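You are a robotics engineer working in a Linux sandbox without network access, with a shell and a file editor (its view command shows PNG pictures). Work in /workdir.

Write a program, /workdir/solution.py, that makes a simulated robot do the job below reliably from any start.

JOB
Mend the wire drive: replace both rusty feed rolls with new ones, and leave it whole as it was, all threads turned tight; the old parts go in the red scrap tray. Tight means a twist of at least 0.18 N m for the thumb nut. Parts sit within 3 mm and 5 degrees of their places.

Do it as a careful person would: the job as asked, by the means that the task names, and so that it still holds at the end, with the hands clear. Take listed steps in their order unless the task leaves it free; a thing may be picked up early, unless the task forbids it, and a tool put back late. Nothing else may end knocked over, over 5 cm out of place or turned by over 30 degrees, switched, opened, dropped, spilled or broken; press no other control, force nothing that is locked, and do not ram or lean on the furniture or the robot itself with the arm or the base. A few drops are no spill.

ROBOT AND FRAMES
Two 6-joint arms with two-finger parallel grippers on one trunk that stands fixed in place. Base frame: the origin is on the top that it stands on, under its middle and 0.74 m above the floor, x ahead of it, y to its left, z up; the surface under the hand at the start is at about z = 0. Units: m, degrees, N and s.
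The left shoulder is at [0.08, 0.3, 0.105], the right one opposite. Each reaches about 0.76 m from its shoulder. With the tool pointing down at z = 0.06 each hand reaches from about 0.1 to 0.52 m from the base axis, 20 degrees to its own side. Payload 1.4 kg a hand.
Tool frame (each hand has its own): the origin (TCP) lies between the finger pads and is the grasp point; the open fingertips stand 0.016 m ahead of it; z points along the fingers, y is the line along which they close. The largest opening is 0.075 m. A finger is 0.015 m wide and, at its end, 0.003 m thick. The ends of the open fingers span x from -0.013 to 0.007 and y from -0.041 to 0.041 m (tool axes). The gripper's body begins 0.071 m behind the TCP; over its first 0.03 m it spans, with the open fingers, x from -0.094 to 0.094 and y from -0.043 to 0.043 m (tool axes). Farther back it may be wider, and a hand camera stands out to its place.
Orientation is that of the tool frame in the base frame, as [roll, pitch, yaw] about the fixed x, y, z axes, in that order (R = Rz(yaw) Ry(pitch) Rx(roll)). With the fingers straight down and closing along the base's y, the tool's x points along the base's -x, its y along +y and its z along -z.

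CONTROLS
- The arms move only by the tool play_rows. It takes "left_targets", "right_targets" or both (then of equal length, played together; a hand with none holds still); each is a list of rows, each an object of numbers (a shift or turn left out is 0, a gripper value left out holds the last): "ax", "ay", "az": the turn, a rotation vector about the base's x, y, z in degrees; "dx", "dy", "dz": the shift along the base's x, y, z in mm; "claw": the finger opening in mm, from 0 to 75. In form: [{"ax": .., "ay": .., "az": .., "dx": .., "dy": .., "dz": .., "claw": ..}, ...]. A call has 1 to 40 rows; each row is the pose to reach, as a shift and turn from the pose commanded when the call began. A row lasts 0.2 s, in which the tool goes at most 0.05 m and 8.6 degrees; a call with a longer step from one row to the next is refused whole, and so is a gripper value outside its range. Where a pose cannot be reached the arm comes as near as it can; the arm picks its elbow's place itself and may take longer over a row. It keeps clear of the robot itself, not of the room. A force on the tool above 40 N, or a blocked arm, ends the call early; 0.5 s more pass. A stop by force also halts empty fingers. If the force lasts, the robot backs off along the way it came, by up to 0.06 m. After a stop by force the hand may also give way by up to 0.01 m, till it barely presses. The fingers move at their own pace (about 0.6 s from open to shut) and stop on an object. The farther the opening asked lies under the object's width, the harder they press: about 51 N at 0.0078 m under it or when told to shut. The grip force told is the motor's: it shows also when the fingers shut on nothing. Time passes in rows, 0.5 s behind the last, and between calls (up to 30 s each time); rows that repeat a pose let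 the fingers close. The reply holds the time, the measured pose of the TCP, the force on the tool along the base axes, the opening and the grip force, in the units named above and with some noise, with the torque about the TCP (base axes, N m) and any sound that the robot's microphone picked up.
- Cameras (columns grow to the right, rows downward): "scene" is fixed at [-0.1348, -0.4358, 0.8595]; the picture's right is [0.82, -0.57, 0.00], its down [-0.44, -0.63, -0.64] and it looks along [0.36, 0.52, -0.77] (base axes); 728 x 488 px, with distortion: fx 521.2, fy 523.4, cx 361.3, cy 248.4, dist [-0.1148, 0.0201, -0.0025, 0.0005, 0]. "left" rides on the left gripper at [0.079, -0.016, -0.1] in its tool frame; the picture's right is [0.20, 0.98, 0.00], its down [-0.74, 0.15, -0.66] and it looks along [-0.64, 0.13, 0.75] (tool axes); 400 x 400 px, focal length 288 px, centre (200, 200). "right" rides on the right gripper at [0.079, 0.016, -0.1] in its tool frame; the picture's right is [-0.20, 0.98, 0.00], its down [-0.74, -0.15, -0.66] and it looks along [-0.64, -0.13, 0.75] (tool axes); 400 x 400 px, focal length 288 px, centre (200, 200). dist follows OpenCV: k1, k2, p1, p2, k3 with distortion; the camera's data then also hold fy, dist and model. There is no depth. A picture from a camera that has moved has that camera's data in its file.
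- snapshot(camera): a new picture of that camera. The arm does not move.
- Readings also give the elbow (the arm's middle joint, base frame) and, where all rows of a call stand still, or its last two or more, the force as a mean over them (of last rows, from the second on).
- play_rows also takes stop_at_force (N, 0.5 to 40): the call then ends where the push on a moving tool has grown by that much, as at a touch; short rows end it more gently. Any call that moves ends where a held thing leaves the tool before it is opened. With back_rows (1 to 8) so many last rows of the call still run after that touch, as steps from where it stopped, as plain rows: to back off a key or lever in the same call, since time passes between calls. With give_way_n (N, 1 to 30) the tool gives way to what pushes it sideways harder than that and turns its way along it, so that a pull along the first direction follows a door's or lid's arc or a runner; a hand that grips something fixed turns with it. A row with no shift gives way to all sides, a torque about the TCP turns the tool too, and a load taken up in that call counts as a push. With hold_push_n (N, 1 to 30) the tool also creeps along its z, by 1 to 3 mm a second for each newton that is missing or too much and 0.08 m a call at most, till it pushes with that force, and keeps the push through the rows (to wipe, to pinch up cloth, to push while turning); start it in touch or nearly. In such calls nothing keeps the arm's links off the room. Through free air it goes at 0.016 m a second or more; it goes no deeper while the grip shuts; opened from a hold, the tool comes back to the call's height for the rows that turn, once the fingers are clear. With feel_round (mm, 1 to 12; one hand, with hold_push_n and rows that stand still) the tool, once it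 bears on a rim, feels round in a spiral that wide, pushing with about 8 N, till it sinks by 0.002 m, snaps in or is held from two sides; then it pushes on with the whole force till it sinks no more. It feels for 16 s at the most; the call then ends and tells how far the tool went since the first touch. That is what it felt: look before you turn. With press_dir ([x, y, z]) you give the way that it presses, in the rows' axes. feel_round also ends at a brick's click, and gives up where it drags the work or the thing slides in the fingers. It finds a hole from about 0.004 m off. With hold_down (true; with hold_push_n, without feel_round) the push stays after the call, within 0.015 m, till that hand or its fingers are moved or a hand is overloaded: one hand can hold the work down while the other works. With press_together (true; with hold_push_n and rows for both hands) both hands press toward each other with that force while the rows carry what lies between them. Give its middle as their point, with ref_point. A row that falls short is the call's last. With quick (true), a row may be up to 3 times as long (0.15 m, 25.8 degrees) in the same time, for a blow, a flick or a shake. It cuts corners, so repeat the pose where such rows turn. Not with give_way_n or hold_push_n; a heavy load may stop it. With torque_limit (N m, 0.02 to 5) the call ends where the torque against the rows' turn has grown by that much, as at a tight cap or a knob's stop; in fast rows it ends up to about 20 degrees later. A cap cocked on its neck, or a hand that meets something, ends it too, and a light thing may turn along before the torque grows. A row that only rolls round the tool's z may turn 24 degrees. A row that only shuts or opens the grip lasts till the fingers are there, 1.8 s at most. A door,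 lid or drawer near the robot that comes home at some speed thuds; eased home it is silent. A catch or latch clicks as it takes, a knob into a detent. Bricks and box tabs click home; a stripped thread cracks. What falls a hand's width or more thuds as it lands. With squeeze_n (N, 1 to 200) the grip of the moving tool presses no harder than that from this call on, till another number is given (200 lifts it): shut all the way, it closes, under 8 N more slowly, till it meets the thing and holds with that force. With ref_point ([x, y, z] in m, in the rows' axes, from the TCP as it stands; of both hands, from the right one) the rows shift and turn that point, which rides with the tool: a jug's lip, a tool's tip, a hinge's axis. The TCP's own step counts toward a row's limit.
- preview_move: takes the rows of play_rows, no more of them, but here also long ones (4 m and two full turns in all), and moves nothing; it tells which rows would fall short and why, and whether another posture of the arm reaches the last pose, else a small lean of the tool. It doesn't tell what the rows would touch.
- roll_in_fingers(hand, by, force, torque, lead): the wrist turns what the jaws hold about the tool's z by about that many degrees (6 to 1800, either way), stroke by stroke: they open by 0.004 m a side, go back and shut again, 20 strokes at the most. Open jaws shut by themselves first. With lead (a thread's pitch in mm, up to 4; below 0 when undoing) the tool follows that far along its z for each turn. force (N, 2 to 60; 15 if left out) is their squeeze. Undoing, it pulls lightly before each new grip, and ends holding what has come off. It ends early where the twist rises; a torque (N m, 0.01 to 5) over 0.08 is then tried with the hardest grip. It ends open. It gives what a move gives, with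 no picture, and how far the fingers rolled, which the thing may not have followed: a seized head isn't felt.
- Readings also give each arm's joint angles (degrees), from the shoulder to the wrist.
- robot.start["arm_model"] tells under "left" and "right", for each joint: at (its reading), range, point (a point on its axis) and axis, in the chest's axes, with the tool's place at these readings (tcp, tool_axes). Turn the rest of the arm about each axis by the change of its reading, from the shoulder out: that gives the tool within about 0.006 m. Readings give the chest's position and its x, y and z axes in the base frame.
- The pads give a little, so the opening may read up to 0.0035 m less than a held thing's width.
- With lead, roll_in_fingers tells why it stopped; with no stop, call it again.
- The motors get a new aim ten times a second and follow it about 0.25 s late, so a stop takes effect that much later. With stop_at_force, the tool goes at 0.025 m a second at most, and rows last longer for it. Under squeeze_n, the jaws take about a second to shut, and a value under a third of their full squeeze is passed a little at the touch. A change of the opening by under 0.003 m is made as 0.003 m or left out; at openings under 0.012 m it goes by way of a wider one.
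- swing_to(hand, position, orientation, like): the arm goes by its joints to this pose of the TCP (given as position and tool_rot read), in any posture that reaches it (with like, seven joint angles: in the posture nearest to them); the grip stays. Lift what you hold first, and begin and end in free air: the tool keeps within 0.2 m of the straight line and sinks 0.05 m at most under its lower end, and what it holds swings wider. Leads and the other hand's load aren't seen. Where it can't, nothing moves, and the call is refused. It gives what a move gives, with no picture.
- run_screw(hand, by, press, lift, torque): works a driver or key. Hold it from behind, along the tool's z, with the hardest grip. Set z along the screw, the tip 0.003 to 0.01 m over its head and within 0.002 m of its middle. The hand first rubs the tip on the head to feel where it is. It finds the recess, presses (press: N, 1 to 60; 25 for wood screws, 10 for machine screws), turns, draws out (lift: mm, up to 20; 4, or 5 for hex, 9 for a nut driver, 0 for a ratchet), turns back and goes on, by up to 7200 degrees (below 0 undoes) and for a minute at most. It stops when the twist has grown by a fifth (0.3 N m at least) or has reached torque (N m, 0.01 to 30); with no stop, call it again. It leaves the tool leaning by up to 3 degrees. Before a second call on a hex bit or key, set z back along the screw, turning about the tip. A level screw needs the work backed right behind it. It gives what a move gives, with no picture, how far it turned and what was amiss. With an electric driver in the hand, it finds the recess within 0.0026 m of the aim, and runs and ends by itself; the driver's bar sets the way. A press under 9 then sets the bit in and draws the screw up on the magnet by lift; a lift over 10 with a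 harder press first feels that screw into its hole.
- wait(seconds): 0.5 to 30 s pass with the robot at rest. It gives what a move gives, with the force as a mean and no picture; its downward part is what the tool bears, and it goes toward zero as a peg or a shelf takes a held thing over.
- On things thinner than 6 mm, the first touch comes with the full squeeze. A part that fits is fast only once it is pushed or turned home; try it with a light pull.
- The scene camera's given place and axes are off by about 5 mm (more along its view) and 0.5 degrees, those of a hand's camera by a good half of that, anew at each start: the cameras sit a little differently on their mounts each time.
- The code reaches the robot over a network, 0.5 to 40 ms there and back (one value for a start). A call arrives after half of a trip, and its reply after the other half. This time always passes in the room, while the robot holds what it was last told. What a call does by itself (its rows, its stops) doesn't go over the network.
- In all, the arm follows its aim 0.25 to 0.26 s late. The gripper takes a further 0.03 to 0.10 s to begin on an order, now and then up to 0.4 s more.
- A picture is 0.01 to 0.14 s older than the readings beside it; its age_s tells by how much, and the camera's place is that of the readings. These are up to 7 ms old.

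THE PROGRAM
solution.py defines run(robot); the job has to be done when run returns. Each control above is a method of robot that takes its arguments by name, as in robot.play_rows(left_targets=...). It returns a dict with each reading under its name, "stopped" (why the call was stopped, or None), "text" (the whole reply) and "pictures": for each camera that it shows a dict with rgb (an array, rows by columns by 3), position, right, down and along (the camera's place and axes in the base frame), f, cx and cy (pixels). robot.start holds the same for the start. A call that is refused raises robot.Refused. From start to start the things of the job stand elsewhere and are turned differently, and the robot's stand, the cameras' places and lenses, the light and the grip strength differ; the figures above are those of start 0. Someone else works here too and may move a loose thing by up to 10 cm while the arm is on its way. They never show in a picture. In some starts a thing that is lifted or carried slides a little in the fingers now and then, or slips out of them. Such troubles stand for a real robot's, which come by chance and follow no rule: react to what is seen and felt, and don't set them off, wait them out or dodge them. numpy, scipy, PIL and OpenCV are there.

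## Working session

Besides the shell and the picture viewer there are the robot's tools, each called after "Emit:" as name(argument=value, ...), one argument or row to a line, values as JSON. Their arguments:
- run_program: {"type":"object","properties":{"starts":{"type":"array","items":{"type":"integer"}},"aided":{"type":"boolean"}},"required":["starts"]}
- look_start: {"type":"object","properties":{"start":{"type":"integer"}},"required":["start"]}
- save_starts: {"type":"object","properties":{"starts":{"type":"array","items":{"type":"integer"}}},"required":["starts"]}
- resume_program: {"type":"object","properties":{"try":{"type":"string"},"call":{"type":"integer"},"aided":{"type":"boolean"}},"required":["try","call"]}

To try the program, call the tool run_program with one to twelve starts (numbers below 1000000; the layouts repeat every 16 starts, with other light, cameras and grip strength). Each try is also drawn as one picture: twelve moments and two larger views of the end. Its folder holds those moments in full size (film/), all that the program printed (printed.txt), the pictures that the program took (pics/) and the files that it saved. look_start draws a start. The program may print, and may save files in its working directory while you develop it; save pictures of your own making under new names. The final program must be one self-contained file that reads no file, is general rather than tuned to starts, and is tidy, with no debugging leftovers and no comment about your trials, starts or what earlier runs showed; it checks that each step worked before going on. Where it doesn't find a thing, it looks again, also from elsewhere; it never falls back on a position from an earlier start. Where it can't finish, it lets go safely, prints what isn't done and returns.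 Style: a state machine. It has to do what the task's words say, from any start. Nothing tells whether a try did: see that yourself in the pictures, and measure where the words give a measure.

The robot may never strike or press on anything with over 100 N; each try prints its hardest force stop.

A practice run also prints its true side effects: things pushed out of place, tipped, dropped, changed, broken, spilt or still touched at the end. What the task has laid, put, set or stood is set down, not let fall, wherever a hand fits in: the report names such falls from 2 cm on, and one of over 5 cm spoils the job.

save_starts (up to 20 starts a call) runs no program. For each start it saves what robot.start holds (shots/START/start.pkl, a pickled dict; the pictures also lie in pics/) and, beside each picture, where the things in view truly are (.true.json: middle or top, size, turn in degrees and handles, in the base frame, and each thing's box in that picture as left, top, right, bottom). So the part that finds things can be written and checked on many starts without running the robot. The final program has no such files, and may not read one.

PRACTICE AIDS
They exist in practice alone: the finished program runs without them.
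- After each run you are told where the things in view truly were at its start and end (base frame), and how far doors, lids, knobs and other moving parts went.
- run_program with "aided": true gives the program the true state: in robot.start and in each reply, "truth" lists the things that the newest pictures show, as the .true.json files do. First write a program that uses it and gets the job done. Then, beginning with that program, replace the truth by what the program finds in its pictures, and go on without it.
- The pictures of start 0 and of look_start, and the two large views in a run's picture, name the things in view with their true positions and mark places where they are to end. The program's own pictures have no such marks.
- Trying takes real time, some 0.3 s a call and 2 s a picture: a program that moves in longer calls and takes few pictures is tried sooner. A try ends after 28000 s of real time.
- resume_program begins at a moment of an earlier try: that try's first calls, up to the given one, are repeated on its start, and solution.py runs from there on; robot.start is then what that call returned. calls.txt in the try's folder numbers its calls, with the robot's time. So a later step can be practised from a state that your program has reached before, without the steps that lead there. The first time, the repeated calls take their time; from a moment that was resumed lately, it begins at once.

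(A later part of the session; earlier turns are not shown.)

```bash
cd /workdir; ls runs/064_start413/film; ls runs/064_start413/pics | wc -l; awk 'NR>=330 && NR<=470' runs/064_start413/calls.txt | cut -c1-150
```

```text
00_0s.png
01_46s.png
02_81s.png
03_146s.png
04_237s.png
05_382s.png
06_528s.png
07_729s.png
08_898s.png
09_1007s.png
10_1109s.png
11_1295s.png
302
330 522.6 s play_rows
331 523.5 s play_rows
332 524.4 s play_rows
333 526.1 s play_rows
334 526.1 s snapshot
335 528.4 s play_rows
336 528.4 s snapshot
337 532.5 s play_rows
338 532.5 s snapshot
339 540.7 s play_rows
340 540.7 s snapshot
341 546.4 s play_rows
342 546.4 s snapshot
343 552.0 s play_rows
344 552.0 s snapshot
345 558.5 s play_rows
346 558.5 s snapshot
347 560.2 s play_rows
348 561.1 s play_rows
349 561.1 s snapshot
350 562.6 s play_rows
351 562.6 s snapshot
352 564.6 s play_rows
353 565.4 s play_rows
354 566.8 s play_rows
355 567.7 s play_rows
356 570.0 s play_rows
357 570.0 s snapshot
358 579.5 s play_rows
359 580.8 s play_rows
360 580.8 s snapshot
361 582.4 s play_rows
362 583.1 s play_rows
363 583.9 s play_rows
364 584.6 s play_rows
365 584.6 s snapshot
366 586.0 s play_rows
367 586.7 s play_rows
368 587.5 s play_rows
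369 588.2 s play_rows
370 588.9 s play_rows
371 589.6 s play_rows
372 590.3 s play_rows
373 591.0 s play_rows
374 591.8 s play_rows
375 592.5 s play_rows
376 593.2 s play_rows
377 594.3 s play_rows
378 595.6 s play_rows
379 595.6 s snapshot
380 601.7 s play_rows
381 601.7 s snapshot
382 603.3 s play_rows
383 604.2 s play_rows
384 604.9 s play_rows
385 605.6 s play_rows
386 605.6 s snapshot
387 607.5 s play_rows
388 608.3 s play_rows
389 609.0 s play_rows
390 609.9 s play_rows
391 610.8 s play_rows
392 613.1 s play_rows
393 613.1 s snapshot
394 618.8 s play_rows
395 618.8 s snapshot
396 621.4 s play_rows
397 622.1 s play_rows
398 622.1 s snapshot
399 624.2 s play_rows
400 624.9 s play_rows
401 625.6 s play_rows
402 626.3 s play_rows
403 627.1 s play_rows
404 627.8 s play_rows
405 632.7 s play_rows
406 633.4 s play_rows
407 634.1 s play_rows
408 634.8 s play_rows
409 635.6 s play_rows
410 636.5 s play_rows
411 637.9 s play_rows
412 647.0 s play_rows
413 647.0 s snapshot
414 649.0 s play_rows
415 650.0 s play_rows
416 650.7 s play_rows
417 651.4 s play_rows
418 652.1 s play_rows
419 652.8 s play_rows
420 653.5 s play_rows
421 653.5 s snapshot
422 655.8 s play_rows
423 656.5 s play_rows
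424 657.2 s play_rows
425 657.9 s play_rows
426 659.0 s play_rows
427 659.9 s play_rows
428 660.8 s play_rows
429 664.4 s play_rows
430 665.3 s play_rows
431 668.6 s play_rows
432 669.5 s play_rows
433 670.4 s play_rows
434 674.5 s play_rows
435 675.4 s play_rows
436 678.8 s play_rows
437 679.7 s play_rows
438 680.6 s play_rows
439 684.3 s play_rows
440 685.0 s play_rows
441 688.3 s play_rows
442 689.0 s play_rows
443 689.8 s play_rows
444 690.7 s play_rows
445 691.6 s play_rows
446 695.3 s play_rows
447 696.2 s play_rows
448 699.5 s play_rows
449 700.2 s play_rows
450 701.1 s play_rows
451 702.1 s play_rows
452 706.6 s play_rows
453 707.5 s play_rows
454 710.8 s play_rows
455 711.5 s play_rows
456 712.5 s play_rows
457 713.4 s play_rows
458 717.1 s play_rows
459 718.0 s play_rows
460 721.3 s play_rows
461 722.0 s play_rows
462 722.7 s play_rows
463 723.7 s play_rows
464 724.6 s play_rows
465 729.1 s play_rows
466 730.0 s play_rows
467 733.3 s play_rows
468 734.0 s play_rows
469 735.5 s play_rows
470 736.4 s play_rows
```

```bash
cd /workdir; wc -l src/*; grep -n "^def \|^class \|^    def " solution.py | sed -n 1,260p
```

```text
   109 src/00_head.py
   117 src/10_solids.py
   100 src/15_parts.py
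   325 src/20_vision.py
   130 src/25_fallen.py
   124 src/30_hand.py
   305 src/40_arm.py
    87 src/45_plan.py
   283 src/50_world.py
   508 src/55_hands.py
   203 src/58_fit.py
   271 src/60_job.py
  2562 total
26:def pose(position=(0, 0, 0), axes=None):
34:def inv(T):
38:def apply(T, points):
42:def apply_all(poses, points):
46:def turn(rotvec):
50:def turn_z(degrees):
54:def rotvec(axes):
58:def small(v):
63:def unsmall(T):
67:def shifted(T, shift):
71:def turned_about(T, point, axes):
75:def unit(v):
79:def turn_between(a, b):
85:def angle_between(a, b):
89:def tilt_of(T):
93:def heading(v):
97:def wrap(degrees, period=360.0):
101:def flat(v):
105:def gap(a, b):
125:class Solid:
128:    def __init__(self, is_box, frame, size, material, weight):
132:    def moved(self, T, weight=1.0):
135:    def hit(self, origin, rays):
157:    def distance(self, points, under=True):
167:    def outline(self, eye, step):
196:def box(x, y, size_x, size_y, z0, z1, material, weight=1.0, yaw=0.0):
201:def disc(x, y, radius, z0, z1, material, weight=1.0, bore=0.0):
206:def rod(middle, axes, radius, length, material, weight=1.0):
211:def placed(solids, T, weight=1.0):
216:def cast(solids, origin, rays):
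239:def drive_body():
262:def guard_body():
267:def tray_body():
273:def on_shafts(height):
277:class Kind:
286:    def __init__(self, name, solids, colour, top, seats=(), entry=0.0, width=0.0, tips_at=0.0,
323:def in_reach(point):
331:class Picture:
334:    def __init__(self, data):
344:    def balance(self):
358:    def channels(c):
362:    def project(self, points):
374:    def rays(self, pixels):
380:    def read(self, image, pixels, outside=0.0):
385:    def shows(self, pixels):
388:    def share(self, material):
404:    def odds(self, material, blur):
415:def twist_map(T):
423:def spread(shift_mm, turn_degrees, at=None):
430:def colour_probes(picture, solids, T, hiding):
465:def search_pose(picture, solids, T, cov, hiding, seed):
487:class Edges:
490:    def __init__(self, picture, points, normals, change, weight, reach):
512:    def match(self, picture, points, sigma):
520:    def slopes(self, picture, points):
527:def shade_of(look):
534:def find_edges(picture, solids, hiding, reach):
572:class Fit:
575:    def __init__(self, T, info=None, agreement=0.0, count=0):
580:def settle(picture, edges, T, guess, cov, sigmas):
597:def fit_pose(picture, solids, guess, cov, hiding=(), searches=1):
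614:def fit_among(picture, camera, solids, T, cov, others, searches=1):
621:def patches(picture, camera, kind, height):
655:class Sight:
658:    def __init__(self, picture, camera, kind, known):
667:    def blobs(self):
685:    def overlap(self, poses, point):
699:    def nut_marks(self, T):
716:def match_outlines(sights, kind, point):
721:    def poses(middles, axes):
726:    def score(middles, axes):
743:def recognise(sights, kind, point, studs):
793:def nominal_mount(side):
800:def finger_points(outline, sign, opening):
804:def measure_mount(picture, side, opening):
824:def mask_gripper(picture, mount, opening):
828:    def pixels(points):
847:def hand_hull(mount, opening):
860:def downward(yaw, lean=0.0):
865:def touch(point, axes):
871:def pinching(point, axes):
875:def grasp(kind, yaw, lean):
881:def makeshift_grips(kind):
897:def span(kind, grip):
908:class Trouble(Exception):
912:class FellShort(Trouble):
916:class Chain:
921:    def __init__(self, model, chest):
930:    def forward(self, postures):
943:    def solve(self, goals, seed, limits):
970:def between(a, b, shift_step, turn_step=7.0):
977:class Arm:
980:    def __init__(self, robot, side):
994:    def calibrate(self, offsets, foot_shift):
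999:    def take_in(self, reply):
1011:    def forget_aim(self):
1015:    def posture(self):
1019:    def pose(self):
1023:    def goal(self):
1028:    def lag(self):
1032:    def camera(self):
1036:    def grips(self):
1040:    def solve(self, goals, seed=None, spare=1.0):
1044:    def play(self, postures, claw=None, **options):
1071:    def go(self, postures, claw=None):
1080:    def follow(self, goals, seeds=None, **options):
1089:    def line(self, goal, step=0.02, **options):
1092:    def shift(self, shift, step=0.01, **options):
1095:    def rise(self, height, step=0.01):
1105:    def upright(self, point, yaw):
1109:    def yaw_of(self, T):
1112:    def twist(self, yaw, lead=0.0, step=15.0, **options):
1119:    def stay(self, rows=1, **options):
1122:    def relax(self):
1126:    def correct(self, level, upright):
1136:    def steady(self, level, upright=2 * MM, tries=5):
1142:    def picture(self):
1148:class Calibration:
1159:    def __init__(self, arms):
1166:    def suppose(self, drive, cov):
1171:    def fade(self, arm):
1182:    def expect(self, arm, drive):
1191:    def learn(self, arm, fit):
1204:    def hand_out(self):
1213:def clearance(poses, hull, obstacles):
1232:def past_mast(arm, swings, reach):
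1238:def rate(arm, goals, hull, obstacles, margin=0.0):
1259:def swing(a, b):
1264:def find_way(arm, start, end, hull, obstacles, give, slant):
1272:    def climb(k, height):
1300:class Thing:
1303:    def __init__(self, kind, seat=None):
1315:    def on_drive(self):
1318:    def lose(self, T, fallen=True):
1323:class Cell:
1326:    def __init__(self, robot):
1335:    def drive(self):
1339:    def furniture(self):
1342:    def all(self, *kinds):
1345:    def pose_of(self, thing):
1353:    def resting(self, thing):
1365:    def missing(self, *kinds):
1368:    def solids(self, but=(), drive=True):
1375:    def suspected(self):
1386:    def obstacles(self, but=()):
1392:    def from_drive(self, points):
1395:    def from_ends(self, points):
1399:    def on_bench(self, point):
1402:    def behind(self, points):
1407:    def rate(self, arm, goals, opening, but=(), margin=0.0):
1414:    def visible(self, arm, picture, points, but=()):
1422:    def sight(self, arm, picture, kind):
1425:    def look(self, arm):
1443:    def assembly(self):
1447:    def notice_drive(self, arm, picture):
1466:    def measure_drive(self, arm, picture):
1479:    def measure_grip(self, arm, picture):
1491:    def locate(self, arm, picture, thing, T, doubt, least):
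1519:    def follow(self, arm, picture, thing):
1537:    def is_new(self, kind, point):
1544:    def notice(self, arm, picture, kind):
1557:    def found(self, thing, T):
1564:    def overview(self, kind, height):
1584:class Hands:
1587:    def __init__(self, cell):
1591:    def rest_pose(self, arm):
1595:    def rest(self):
1600:    def travel(self, arm, goal, opening=None):
1618:    def viewpoints(self, arm, point, aims, but, side, radius):
1633:    def view(self, point, arms=None, but=(), side=None, radius=0.0):
1648:    def sweep(self, kind, height, near, first=(), radius=0.0):
1671:    def examine(self, thing, point):
1689:    def find(self, thing):
1708:    def vain(self, thing, arm, goals):
1713:    def choose_grip(self, thing, options):
1735:    def hover(self, arm, where, offset, tolerance):
1750:    def reach_for(self, thing, arm, grip):
1789:    def close_on(self, arm, thing):
1795:    def comes_off(self, arm):
1804:    def lift(self, arm, thing, height, grip):
1814:    def pick_up(self, thing, arm, grip):
1826:    def useful_grip(self, thing, use):
1833:    def makeshift_grip(self, thing):
1837:    def take(self, thing, use):
1856:    def move(self, thing, use=None):
1872:    def choose_drag(self, thing):
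1901:    def drag(self, thing):
1924:    def back_off(self, arm):
1947:    def placing(self, arm, kind, grip, T, but=(), yaws=None):
1953:    def lower(self, arm, depth, press=3 * MM, step=3 * MM):
1965:    def open_up(self, arm, kind):
1969:    def let_go(self, arm, seat=None):
1979:    def set_down(self, arm, where):
1990:    def empty(self):
1996:    def free_places(self, arm, kind):
2013:    def stances(self, arm):
2021:    def fetching(self, arm, places, fetchers):
2031:    def choose_place(self, arm, use):
2053:    def park(self, arm, use=None):
2080:class Fitter(Hands):
2083:    def seating(self, kind, seat):
2092:    def line_up(self, arm, seat, yaws=None):
2107:    def rub(self, arm, radius, spin):
2114:    def slide_on(self, arm, where):
2132:    def put_on(self, arm, seat):
2147:    def press_home(self, guard, off_centre):
2174:    def stroke(self, seat):
2185:    def on_seat(self, arm, seat, yaw):
2190:    def turn_back(self, arm, yaw):
2196:    def unscrew(self, nut):
2211:    def screw_on(self, arm, seat):
2227:    def twist_on(self, arm, low, friction):
2236:    def tighten(self, nut):
2265:class State(enum.Enum):
2287:class Job:
2293:    def __init__(self, robot):
2302:    def run(self):
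2311:    def seated(self, kind):
2314:    def loose(self, kind):
2317:    def slack(self, kind):
2320:    def is_scrapped(self, roll):
2327:    def to_scrap(self):
2332:    def wanted(self):
2338:    def in_the_way(self):
2341:    def next_step(self):
2367:    def prepare(self):
2374:    def find_drive(self):
2386:    def find_board(self):
2392:    def find_parts(self):
2405:    def searched_in_vain(self, name):
2410:    def clear_drive(self):
2415:    def guard_off(self):
2420:    def nut_off(self):
2426:    def scrap_roll(self):
2457:    def roll_on(self):
2465:    def nut_on(self):
2473:    def tighten(self):
2477:    def guard_on(self):
2481:    def press_guard(self):
2488:    def inspect(self):
2499:    def recover(self):
2504:    def put_aside(self):
2510:    def give_up(self):
2518:    def report(self):
2528:def run(robot):
```

```bash
cd /workdir; ls runs/064_start413/pics | sed -n 1,400p | grep png | tr '\n' ' '; echo; sed -n 1584,2078p solution.py
```

```text
000_left.png 000_right.png 000_scene.png 007_scene.png 010_right.png 013_right.png 015_right.png 018_right.png 023_left.png 025_left.png 028_left.png 031_scene.png 033_left.png 036_scene.png 038_right.png 041_right.png 047_right.png 054_right.png 057_right.png 068_right.png 071_right.png 076_right.png 153_right.png 157_right.png 165_right.png 168_right.png 172_right.png 247_right.png 249_right.png 259_right.png 263_left.png 267_left.png 273_left.png 276_left.png 287_left.png 289_left.png 296_left.png 303_left.png 305_left.png 316_left.png 320_right.png 324_right.png 326_right.png 334_right.png 338_right.png 345_right.png 348_right.png 365_right.png 369_right.png 374_right.png 376_scene.png 378_right.png 380_right.png 382_right.png 384_right.png 387_right.png 390_right.png 392_right.png 398_right.png 401_right.png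 406_right.png 421_right.png 423_right.png 428_right.png 435_right.png 437_right.png 441_right.png 456_right.png 464_right.png 526_right.png 530_right.png 535_right.png 537_right.png 540_right.png 544_right.png 559_right.png 563_right.png 620_right.png 626_right.png 628_scene.png 630_right.png 632_right.png 634_right.png 636_right.png 638_right.png 646_right.png 648_scene.png 650_right.png 652_right.png 654_right.png 656_right.png 658_right.png 666_right.png 668_scene.png 670_right.png 672_right.png 674_right.png 676_right.png 678_right.png 686_right.png 688_scene.png 690_right.png 692_right.png 694_right.png 696_right.png 698_right.png 700_right.png 708_right.png 710_scene.png 712_right.png 714_right.png 716_right.png 718_right.png 720_right.png 722_right.png 725_right.png 727_right.png 729_right.png 733_right.png 739_right.png 741_right.png 753_right.png 755_scene.png 757_right.png 759_right.png 761_right.png 763_right.png 765_right.png 767_right.png 776_right.png 778_scene.png 780_right.png 782_right.png 785_right.png 787_right.png 789_right.png 791_right.png 795_right.png 802_right.png 804_right.png 815_right.png 817_right.png 821_right.png 827_right.png 829_right.png 833_right.png 837_right.png 857_right.png 859_right.png 863_right.png 883_left.png 
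class Hands:
    """Works with one arm at a time; the other rests aside."""

    def __init__(self, cell):
        self.cell = cell
        self.working = None

    def rest_pose(self, arm):
        yaw = 45 * np.sign(arm.foot[1])
        return pose(arm.foot + turn_z(yaw) @ [0.28, 0, 0.22], downward(yaw, 20))

    def rest(self):
        if self.working:
            self.travel(self.working, self.rest_pose(self.working))
        self.working = None

    def travel(self, arm, goal, opening=None):
        if self.working is not arm:
            self.rest()
        self.working = arm
        arm.forget_aim()
        hull = hand_hull(arm.mount, max(arm.width, opening or 0))
        if arm.held:
            hull = np.vstack([hull, apply(inv(arm.grip), arm.held.kind.hull)])
        end, aside = arm.solve([goal, self.rest_pose(arm)], arm.chain.home)[0]
        routes = [arm.posture, end], [arm.posture, aside, end]
        for give, stops, slant in itertools.product((0.0, 3 * MM), routes, (0.0, 0.8)):
            legs = [find_way(arm, a, b, hull, self.cell.obstacles(), give, slant) for a, b in zip(stops, stops[1:])]
            if all(leg is not None for leg in legs):
                return arm.go(np.vstack([arm.posture, *legs]), opening)
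        raise Trouble("there is no free way for the %s hand" % arm.side)

    # Searching

    def viewpoints(self, arm, point, aims, but, side, radius):
        """Tool poses that have the point at one of the aims in the picture, and the cost of each."""
        goals, costs = [], []
        for yaw, lean, distance, aim in itertools.product(range(0, 360, 20), (-15, 0, 15, 30), (0.2, 0.25, 0.32), aims):
            axes = downward(yaw, lean)
            ray = axes @ arm.mount[:3, :3] @ unit(np.array([*aim, 1]))
            goals.append(pose(point - distance * ray - axes @ arm.mount[:3, 3], axes))
            costs.append(8 * distance + 50 * max(3.3 * radius - distance, 0) + lean / 40
                         + (0 if side is None else abs(wrap(yaw - side)) / 20))
        goals, costs = np.array(goals), np.array(costs) + 0.5 * (arm is not self.working)
        for near in point + 0.01 * (UP + AROUND):
            costs += 2.5 * (cast(self.cell.solids(but), near, (goals @ arm.mount)[:, :3, 3] - near)[0] < 1)
        costs[goals[:, 2, 3] < 0.075] = np.inf
        return goals, costs + self.cell.rate(arm, goals, OPEN, margin=0.02)

    def view(self, point, arms=None, but=(), side=None, radius=0.0):
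        """Looks at a point and a radius round it, toward the heading side if given.  Gives the arm and its picture."""
        best = (np.inf, None, None)
        for aims in AIMS:
            for arm in arms or self.cell.arms:
                goals, costs = self.viewpoints(arm, point, aims, but, side, radius)
                if costs.min() < best[0]:
                    best = (costs.min(), arm, goals[costs.argmin()])
            if best[0] < AWKWARD:
                break
        if best[1] is None:
            return None, None
        self.travel(best[1], best[2], None if best[1].held else OPEN)
        return best[1], self.cell.look(best[1])

    def sweep(self, kind, height, near, first=(), radius=0.0):
        """Looks wherever the kind's colour has shown, then all over the bench from the point near outward.

        Yields the arm and its picture at each stop.
        """
        cell = self.cell
        self.rest()
        hints, tried = [*first, *cell.overview(kind, height)], []
        unseen = np.array(sorted(GRID[cell.from_ends(GRID) > 0] + height * UP, key=lambda point: gap(point, near)))
        unseen = unseen[np.all([s.distance(unseen) > 0 for s in cell.solids() + cell.furniture], axis=0)]
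        cell.glimpses = []
        while len(unseen):
            hints = [point for seen, point in cell.glimpses if seen is kind] + hints
            hints = [p for p in hints if cell.is_new(kind, p) and all(gap(p, q) > 0.02 for q in tried)]
            cell.glimpses = []
            point, unseen = (hints[0], unseen) if hints else (unseen[0], unseen[1:])
            tried.append(point)
            arm, picture = self.view(point, radius=radius)
            if arm:
                if len(unseen):
                    unseen = unseen[~np.all([cell.visible(arm, picture, unseen + 0.02 * d) for d in AROUND], axis=0)]
                yield arm, picture

    def examine(self, thing, point):
        """Looks at a patch from three sides.  If it is the missing thing, that is found."""
        cell, kind = self.cell, thing.kind
        arms, side, sights = None, None, []
        for off in (70, -70, 0):
            arm, picture = self.view(point, arms, side=side)
            if arm is None or thing.T is not None:
                return
            sights.append(cell.sight(arm, picture, kind))
            if arms is None:
                arms, front = [arm], heading(arm.pose[:3, 1]) - 90
                nearby = [blob for blob in sights[0].blobs() if gap(blob, point) < 0.02 + kind.radius]
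                point = min(nearby, key=lambda blob: gap(blob, point), default=point)
            side = front + off
        T = recognise(sights, kind, point, [(cell.drive @ seat)[:3, 3] for seat in NUT.seats])
        if T is not None and cell.is_new(kind, apply(T, kind.middle)):
            cell.found(thing, T)

    def find(self, thing):
        """Searches for a missing thing, first under the place where it was last seen.  True if it is found."""
        cell, kind = self.cell, thing.kind
        count, examined = len(cell.missing(kind)), []
        lost = thing.last_seen is not None and kind in PARTS
        near = flat((cell.drive if thing.last_seen is None else thing.last_seen)[:3, 3])
        under = near + (0.3 - cast(cell.solids() + [BENCH], near + 0.3 * UP, -UP[None])[0][0] + kind.top / 2) * UP
        for arm, picture in self.sweep(kind, kind.top, near, [under] if lost else [], kind.radius):
            for point in sorted(cell.sight(arm, picture, kind).blobs() if lost else [], key=lambda p: gap(p, near)):
                if (len(cell.missing(kind)) == count and cell.is_new(kind, point)
                        and all(gap(point, other) > 0.02 for other in examined)):
                    examined.append(point)
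                    self.examine(thing, point)
            if len(cell.missing(kind)) < count:
                return True
        return False

    # Taking

    def vain(self, thing, arm, goals):
        """The cost of tool poses for being near those that have been tried on a thing in vain."""
        return sum(4 * np.exp(-np.linalg.norm((goals - goal) * [1.5, 1.5, 1.5, 30], axis=(1, 2)) ** 2)
                   for hand, goal in thing.tried if hand is arm)

    def choose_grip(self, thing, options):
        """The best arm and grip for a thing, from options (arm, cost, grips).

        Grips that roll the hand, those from which the camera can't see the thing, and those tried in vain, are shunned.
        For a loose thing, none is better than a very awkward one.
        """
        cell, kind, T = self.cell, thing.kind, self.cell.resting(thing)
        top = flat(apply(T, kind.middle)) + (apply(T, kind.hull)[:, 2].max() + 1 * MM) * UP
        best = (np.inf, None, None)
        for arm, cost, grips in options:
            grips = np.array([grip for grip in grips if (T @ grip)[2, 2] < -0.64 and abs((T @ grip)[2, 1]) < 0.6])
            if cost < best[0] and len(grips):
                goals = T @ grips
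                costs = cost + cell.rate(arm, goals, span(kind, grips[0]) + SLACK, [thing])
                costs += (goals[:, 2, 1] / 0.25) ** 2
                costs += 3 * (cast(cell.solids([thing]), top, (goals @ arm.mount)[:, :3, 3] + 0.03 * UP - top)[0] < 1)
                costs += self.vain(thing, arm, goals)
                costs[(costs > cost + AWKWARD) & (thing.seat is None)] = np.inf
                if costs.min() < best[0]:
                    best = (costs.min(), arm, grips[costs.argmin()])
        return best[1:]

    def hover(self, arm, where, offset, tolerance):
        """Brings the tool to that offset from where(), looking and correcting till it is there."""
        for _ in range(5):
            arm.line(shifted(where(), offset))
            if arm.lag[2] > 0.012:
                raise Trouble("something is in the way of the %s hand" % arm.side)
            arm.steady(tolerance / 2)
            self.cell.look(arm)
            error = where()[:3, 3] + offset - arm.pose[:3, 3]
            miss = max(np.linalg.norm(error[:2]) / tolerance, abs(error[2]) / (3 * MM))
            if miss < 1:
                return
        if miss > 2:
            raise Trouble("the %s hand does not get to its place" % arm.side)

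    def reach_for(self, thing, arm, grip):
        """Brings the open fingers round a thing, from above and square to the line along which they close.

        The hand follows the thing's tilt as that is measured anew, as far as there is room.
        """
        cell, kind = self.cell, thing.kind
        first = cell.pose_of(thing)
        goal, arm.span = first @ grip, span(kind, grip)
        thing.tried.append((arm, goal))

        def where():
            T = cell.pose_of(thing)
            if T is None or gap(T[:3, 3], first[:3, 3]) > 0.015:
                raise Trouble("the %s is not where it was" % kind.name)
            if kind is not GUARD:
                T = pose(T[:3, 3], turn_between(first[:3, 2], T[:3, 2]) @ first[:3, :3])
            ways = np.array([T @ grip, shifted(goal, apply(T, kind.middle) - apply(first, kind.middle))])
            resting = pose((cell.resting(thing) - T)[:3, 3]) @ ways[:1 if kind is GUARD else 2]
            fits = clearance(resting, hand_hull(arm.mount, arm.span + SLACK), cell.obstacles([thing]))[0] > -3 * MM
            if not fits.any():
                raise Trouble("there is less room round the %s than it seemed" % kind.name)
            return ways[fits.argmax()]

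        away = unit(UP - goal[2, 1] * goal[:3, 1])
        clear = apply(first, kind.hull)[:, 2].max() - apply(goal, TIP_CORNERS)[:, 2].min() + 6 * MM
        stops = np.array([shifted(goal, clear * away + more * UP) for more in np.arange(0.025, 0.15, 0.01)])
        room = clearance(stops, hand_hull(arm.mount, OPEN), cell.obstacles([thing]))[0]
        miss = arm.solve(stops, arm.chain.home)[1]
        self.travel(arm, stops[(np.minimum(room, 6 * MM) - 0.5 * np.maximum(miss - 1 * MM, 0)).argmax()], OPEN)
        cell.look(arm)
        if thing.T is not None and not thing.in_view or thing.seat is not None and not arm.sees_drive:
            raise Trouble("the %s can't be made out" % kind.name)
        arm.stay(claw=arm.span + SLACK)
        self.hover(arm, where, clear * away, 1.5 * MM)
        arm.line(where(), 0.008)
        arm.steady(1 * MM, 1 * MM, 3)
        if arm.lag[2] > 4 * MM:
            raise Trouble("the fingers do not get down beside the %s" % kind.name)

    def close_on(self, arm, thing):
        arm.stay(claw=0, squeeze_n=SQUEEZE)
        arm.stay(2)
        if not arm.grips:
            raise Trouble("the fingers did not get the %s" % thing.kind.name)

    def comes_off(self, arm):
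        """Pulls lightly on the gripped part.  If it stays, the pull is taken off again."""
        level = arm.pose[2, 3]
        arm.shift(9 * MM * UP)
        if arm.pose[2, 3] - level > 2.5 * MM:
            return True
        arm.shift(-9 * MM * UP)
        return False

    def lift(self, arm, thing, height, grip):
        """Lifts the gripped thing straight up.  A round thing's frame is turned to face the hand."""
        yaw = min(thing.kind.yaws, key=lambda yaw: abs(wrap(heading(grip[:3, 1]) - 90 - yaw)))
        arm.held, arm.grip = thing, pose(axes=turn_z(-yaw)) @ grip
        thing.seat, thing.T, thing.rise, thing.tried = None, None, 0.0, []
        thing.fast = thing.in_the_way = thing.slipped = False
        if arm.rise(height, 4 * MM) < height - 0.012:
            raise Trouble("the %s can't be lifted clear" % thing.kind.name)
        self.cell.look(arm)

    def pick_up(self, thing, arm, grip):
        """Grips and lifts a thing.  A loose one that is not as it seemed will be looked at anew."""
        try:
            self.reach_for(thing, arm, grip)
            self.close_on(arm, thing)
        except Trouble:
            if thing.T is not None:
                thing.lose(thing.T)
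            raise
        height = thing.kind.entry + 0.025 if thing.seat is not None or thing.in_the_way else 0.03
        self.lift(arm, thing, height, inv(self.cell.pose_of(thing)) @ arm.pose)

    def useful_grip(self, thing, use):
        """The best arm and grip for a thing, where use(arm, lean) is the cost of putting it to its use."""
        kind = thing.kind
        return self.choose_grip(thing, [
            (arm, use(arm, lean) + abs(lean - 10) / 50, [grasp(kind, yaw, lean) for yaw in kind.yaws])
            for arm, lean in itertools.product(self.cell.arms, kind.leans)])

    def makeshift_grip(self, thing):
        return self.choose_grip(thing, [(arm, max(lean - 30, 0) / 10 + lean / 50, grips)
                                        for lean, grips in makeshift_grips(thing.kind) for arm in self.cell.arms])

    def take(self, thing, use):
        """Takes a thing with a grip that suits its use.

        If there is still none after a closer look, the thing is first laid where and how one can.
        """
        cell, kind = self.cell, thing.kind
        for attempt in range(8):
            arm, grip = self.useful_grip(thing, use)
            if arm:
                self.pick_up(thing, arm, grip)
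                return arm
            if attempt % 2:
                self.move(thing, use)
            else:
                self.view(apply(cell.pose_of(thing), kind.middle), but=[thing], radius=kind.radius)
            if cell.missing(kind) and not self.find(cell.missing(kind)[0]) or cell.pose_of(thing) is None:
                break
        raise Trouble("the %s can't be taken as it is needed" % kind.name)

    def move(self, thing, use=None):
        """Lays a thing on a free spot, as upright as can be.

        If it is hemmed in, a neighbour is moved instead; failing that, it is dragged into the open.
        """
        cell = self.cell
        middle = apply(cell.pose_of(thing), thing.kind.middle)
        apart = {other: min(s.distance(middle) for s in placed(other.kind.solids, other.T))
                 for other in cell.all(*PARTS) if other is not thing and other.T is not None}
        for mover in [thing] + sorted((other for other in apart if apart[other] < 0.07), key=apart.get):
            arm, grip = self.makeshift_grip(mover)
            if arm:
                self.pick_up(mover, arm, grip)
                return self.park(arm, use if mover is thing else None)
        self.drag(thing)

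    def choose_drag(self, thing):
        """The best arm to drag a thing, the pose of its shut fingers on the thing, and the way to go."""
        cell = self.cell
        points, solids = apply(cell.resting(thing), thing.kind.hull), cell.solids([thing]) + cell.furniture
        level = points[:, 2].max()
        upper = points[points[:, 2] > level - 0.01]
        middle, best = upper.mean(0), (np.inf, None, None, None)

        def room(places):
            return np.min([s.distance(places, under=False).min(-1) for s in solids], axis=0)

        for out, share, arm in itertools.product(range(0, 360, 20), (0.2, 0.55), cell.arms):
            way = turn_z(out) @ [0.06, 0, 0]
            if (thing.seat is None and room(points + way / 3) > min(room(points), 0.0)
                    and cell.on_bench(middle + 2 * way)):
                spot = flat(middle + share * (upper[(upper @ way).argmax()] - middle)) + level * UP
                goals = np.array([touch(spot, turn(np.radians(slant) * unit(np.cross(UP, way))) @ downward(yaw))
                                  for slant in (0, 15, 25, 35, 45) for yaw in range(0, 360, 20)])
                spare = room(apply_all(goals, hand_hull(arm.mount, 0.0)))
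                costs = cell.rate(arm, pose(way) @ goals, 0.0, [thing]) + self.vain(thing, arm, goals)
                costs += 3 * share + 4 * np.exp(-spare / 0.008) + 4 * np.exp(-room(points + way) / 0.03)
                costs[(spare < 5 * MM) | (arm.solve(goals, arm.chain.home)[1] > 0.3 * MM)] = np.inf
                if costs.min() < best[0]:
                    best = (costs.min(), arm, goals[costs.argmin()], way)
        if best[1] is None:
            thing.tried = []
            raise Trouble("no hand can get at the %s" % thing.kind.name)
        return best[1:]

    def drag(self, thing):
        """Reaches in over a loose thing, presses lightly on it with the shut fingertips, and draws it out."""
        cell, T = self.cell, thing.T
        arm, goal, way = self.choose_drag(thing)
        thing.tried.append((arm, goal))
        self.travel(arm, shifted(goal, way + 0.035 * UP), OPEN)
        cell.look(arm)
        if thing.T is None or gap(thing.T[:3, 3], T[:3, 3]) > 0.015:
            raise Trouble("the %s is not where it was" % thing.kind.name)
        over = shifted(goal, (thing.T - T)[:3, 3] + 7 * MM * UP)
        arm.stay(claw=0, squeeze_n=SQUEEZE)
        arm.line(shifted(over, way))
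        arm.steady(2 * MM)
        try:
            arm.line(over, 0.01)
            arm.steady(1 * MM, tries=2)
            self.lower(arm, 0.018, 6 * MM)
        finally:
            thing.lose(shifted(T, way))
            arm.shift(way, 0.006)
        arm.relax()
        arm.rise(0.04)

    def back_off(self, arm):
        """Draws the hand up out of trouble, with its part if it still has that and the part comes free."""
        cell, thing = self.cell, arm.held
        T, arm.held = thing and cell.pose_of(thing), None
        arm.relax()
        if thing:
            arm.stay(3, claw=0)
            seats = [k for k, seat in enumerate(thing.kind.seats)
                     if np.linalg.norm((cell.drive @ seat - T)[:3, 3] * [1, 1, 0.4]) < 6 * MM]
            if arm.width < 5 * MM:
                thing.lose(T)
                thing.slipped = True
            elif seats and not self.comes_off(arm):
                thing.seat, thing.rise = seats[0], T[2, 3] - (cell.drive @ thing.kind.seats[seats[0]])[2, 3]
            else:
                arm.held, arm.span = thing, arm.width + 1 * MM
        if not arm.held:
            arm.stay(claw=min(arm.width + SLACK, OPEN))
        arm.rise(np.clip(0.2 - arm.pose[2, 3], 0.0, 0.04))
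        cell.look(arm)

    # Setting down

    def placing(self, arm, kind, grip, T, but=(), yaws=None):
        """The cost of the best turn in which a thing can be brought to T, and that turn."""
        turns = [pose(axes=turn_z(yaw)) for yaw in yaws or kind.yaws]
        costs = self.cell.rate(arm, [T @ Z @ grip for Z in turns], kind.opening, but)
        return costs.min(), turns[costs.argmin()]

    def lower(self, arm, depth, press=3 * MM, step=3 * MM):
        """Goes down till the tool trails its aim by press more than in free air.  False if it met nothing."""
        floor, free = arm.pose[2, 3] - depth, np.inf
        while arm.pose[2, 3] > floor:
            arm.shift(-step * UP)
            free = min(free, arm.lag[2])
            if arm.lag[2] - free > press:
                return True
            if arm.lag[2] - free < 1 * MM:
                arm.correct(0.5 * MM, np.inf)
        return False

    def open_up(self, arm, kind):
        arm.stay(claw=arm.span + SLACK)
        arm.rise(kind.height - kind.tips_at + 0.015)

    def let_go(self, arm, seat=None):
        """Takes the pressure off, opens the fingers and draws them up.  A thing set down askew will topple."""
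        thing, T = arm.held, self.cell.pose_of(arm.held)
        arm.relax()
        thing.seat, thing.T, thing.tried = seat, T if seat is None else None, []
        if seat is None and tilt_of(T) > 20:
            thing.lose(T)
        arm.held = None
        self.open_up(arm, thing.kind)

    def set_down(self, arm, where):
        """Sets the held thing down at the pose where()."""
        self.travel(arm, shifted(where() @ arm.grip, 0.04 * UP))
        self.cell.look(arm)
        arm.line(shifted(where() @ arm.grip, 0.01 * UP))
        arm.steady(2 * MM)
        if not self.lower(arm, 0.025):
            raise Trouble("there is nothing to set the %s on" % arm.held.kind.name)
        self.let_go(arm)
        self.cell.look(arm)

    def empty(self):
        """Lowers what a hand still holds onto whatever lies under it."""
        for arm in self.cell.arms:
            if arm.held and self.lower(arm, arm.pose[2, 3]):
                self.let_go(arm)

    def free_places(self, arm, kind):
        """Poses where a thing would lie free, x about away from the arm, and the cost of each.

        They lie so far inward that a thing that is moved from there is still on the bench and in reach.
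        """
        cell = self.cell
        spots = np.vstack([GRID, GRID + [0.02, 0.02, 0]])
        places = np.array([pose(spot, turn_z(heading(spot - arm.foot) + off))
                           for spot in spots if gap(spot, arm.foot) < 0.55 for off in (-95, -70, -35, 0, 35, 70, 95)])
        points = apply_all(places, kind.outline)
        room = np.min([s.distance(points).min(1) for s in cell.obstacles()[:-1]], axis=0)
        x, y, _ = np.moveaxis(points, -1, 0)
        inside = np.min([x - 0.1, 0.49 - x, 0.6 - np.abs(y), cell.from_ends(points) - MOVED_BY], axis=0).min(1)
        free = (room > 0.012) & (inside > 0) & (cell.behind(points) == 0)
        taken_here = np.linalg.norm((places[free, :3, 3] - arm.pose[:3, 3])[:, :2], axis=1) < kind.radius
        return places[free], 4 * np.exp(-room[free] / 0.035) + np.exp(-inside[free] / 0.04) + 4 * taken_here

    def stances(self, arm):
        """The ways in which the held thing could stand on a place, the hand facing along x; the most upright first."""
        kind = arm.held.kind
        yield pose(axes=turn_z(min((0, 180), key=lambda yaw: abs(wrap(heading(arm.grip[:3, 1]) - 90 - yaw)))))
        leaning = [pose(axes=downward(0, lean) @ arm.grip[:3, :3].T) for lean in (-40, -33, -25, -10, 10, 25, 35, 43)]
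        for T in sorted(leaning, key=tilt_of):
            yield shifted(T, -flat(apply(T, kind.middle)) - apply(T, kind.hull)[:, 2].min() * UP)

    def fetching(self, arm, places, fetchers):
        """The cost of taking the held thing up again from each place."""
        kind, costs = arm.held.kind, np.full(len(places), np.inf)
        for hand, lean, later in fetchers:
            turns = [0 if hand is arm or kind is GUARD else heading(T[:3, 3] - hand.foot) - heading(T[:3, 0])
                     for T in places]
            goals = [T @ grasp(kind, yaw, lean) for T, yaw in zip(places, turns)]
            costs = np.minimum(costs, later + self.cell.rate(hand, goals, kind.opening))
        return costs

    def choose_place(self, arm, use):
        """Where and how to lay the held thing so that it can be taken again for its use."""
        cell, kind = self.cell, arm.held.kind
        places, costs = self.free_places(arm, kind)
        fetchers = [(hand, lean, use(hand, lean)) for hand in cell.arms for lean in kind.leans] if use else []
        fetchers = [fetcher for fetcher in fetchers if fetcher[2] < np.inf]
        reach = [np.linalg.norm(places[:, :3, 3] - hand.foot, axis=1) for hand, _, _ in fetchers or [(arm, 0, 0)]]
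        for stance in self.stances(arm):
            if (stance @ arm.grip)[2, 2] < -0.6:
                goals = places @ stance @ arm.grip
                laying = costs + cell.rate(arm, goals, arm.span + SLACK, margin=-3 * MM)
                laying += self.vain(arm.held, arm, goals)
                order = [k for k in np.argsort(laying + (np.min(reach, axis=0) / 0.4) ** 6) if laying[k] < np.inf]
                for_use = fetchers and not tilt_of(stance)
                for some in np.array_split(order, len(order) // 200 + 1) if order else ():
                    later = self.fetching(arm, places[some] @ stance, fetchers) if for_use else 0
                    if (laying[some] + later).min() < np.inf:
                        return places[some[(laying[some] + later).argmin()]], stance
                if order:
                    return places[order[0]], stance
        raise Trouble("there is no free spot for the %s" % kind.name)

    def park(self, arm, use=None):
        """Sets the held thing down on a free spot."""
        cell, kind = self.cell, arm.held.kind
        place, stance = self.choose_place(arm, use)
        arm.held.tried.append((arm, place @ stance @ arm.grip))

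        def where():
            if min(s.distance(apply(place, kind.outline)).min() for s in cell.obstacles()[:-1]) < 4 * MM:
                raise Trouble("the spot for the %s is not free" % kind.name)
            return place @ stance

        self.set_down(arm, where)


# ---------------------------------------------------------------------------
# Work on the drive
# ---------------------------------------------------------------------------

PITCH = 1.25 * MM
THREAD = 6 * MM
# The hardest push on the guard (N), and how far beyond it the soft arm may be sent for that.
HARDEST, FARTHEST = 34.0, 0.1
CLICKS = {"snap", "click"}
# The twist of a nut (N m, beyond the wrist's friction): the one aimed at, and the least that will do.
FIRM, TIGHT = 0.36, 0.27
```

```bash
cd /workdir; cat > /tmp/mont.py <<'E'
import sys
from PIL import Image, ImageDraw
d=sys.argv[1]; names=sys.argv[3:]
cols=4; W=400
rows=(len(names)+cols-1)//cols
M=Image.new('RGB',(cols*W,rows*W))
for i,n in enumerate(names):
    im=Image.open(f'{d}/pics/{n}.png').convert('RGB')
    if im.size!=(400,400):
        im=im.resize((400,int(400*im.size[1]/im.size[0])))
    ImageDraw.Draw(im).text((4,4),n,fill=(255,255,0))
    M.paste(im,((i%cols)*W,(i//cols)*W))
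M.save(sys.argv[2])
E
python3 /tmp/mont.py runs/064_start413 /tmp/m413a.png 374_right 376_scene 378_right 380_right 382_right 384_right 387_right 390_right 392_right 398_right 401_right 406_right
python3 /tmp/mont.py runs/064_start413 /tmp/m413b.png 620_right 626_right 630_right 636_right 638_right 646_right 666_right 686_right 708_right 722_right 729_right 733_right
```

```text
(no output)
```

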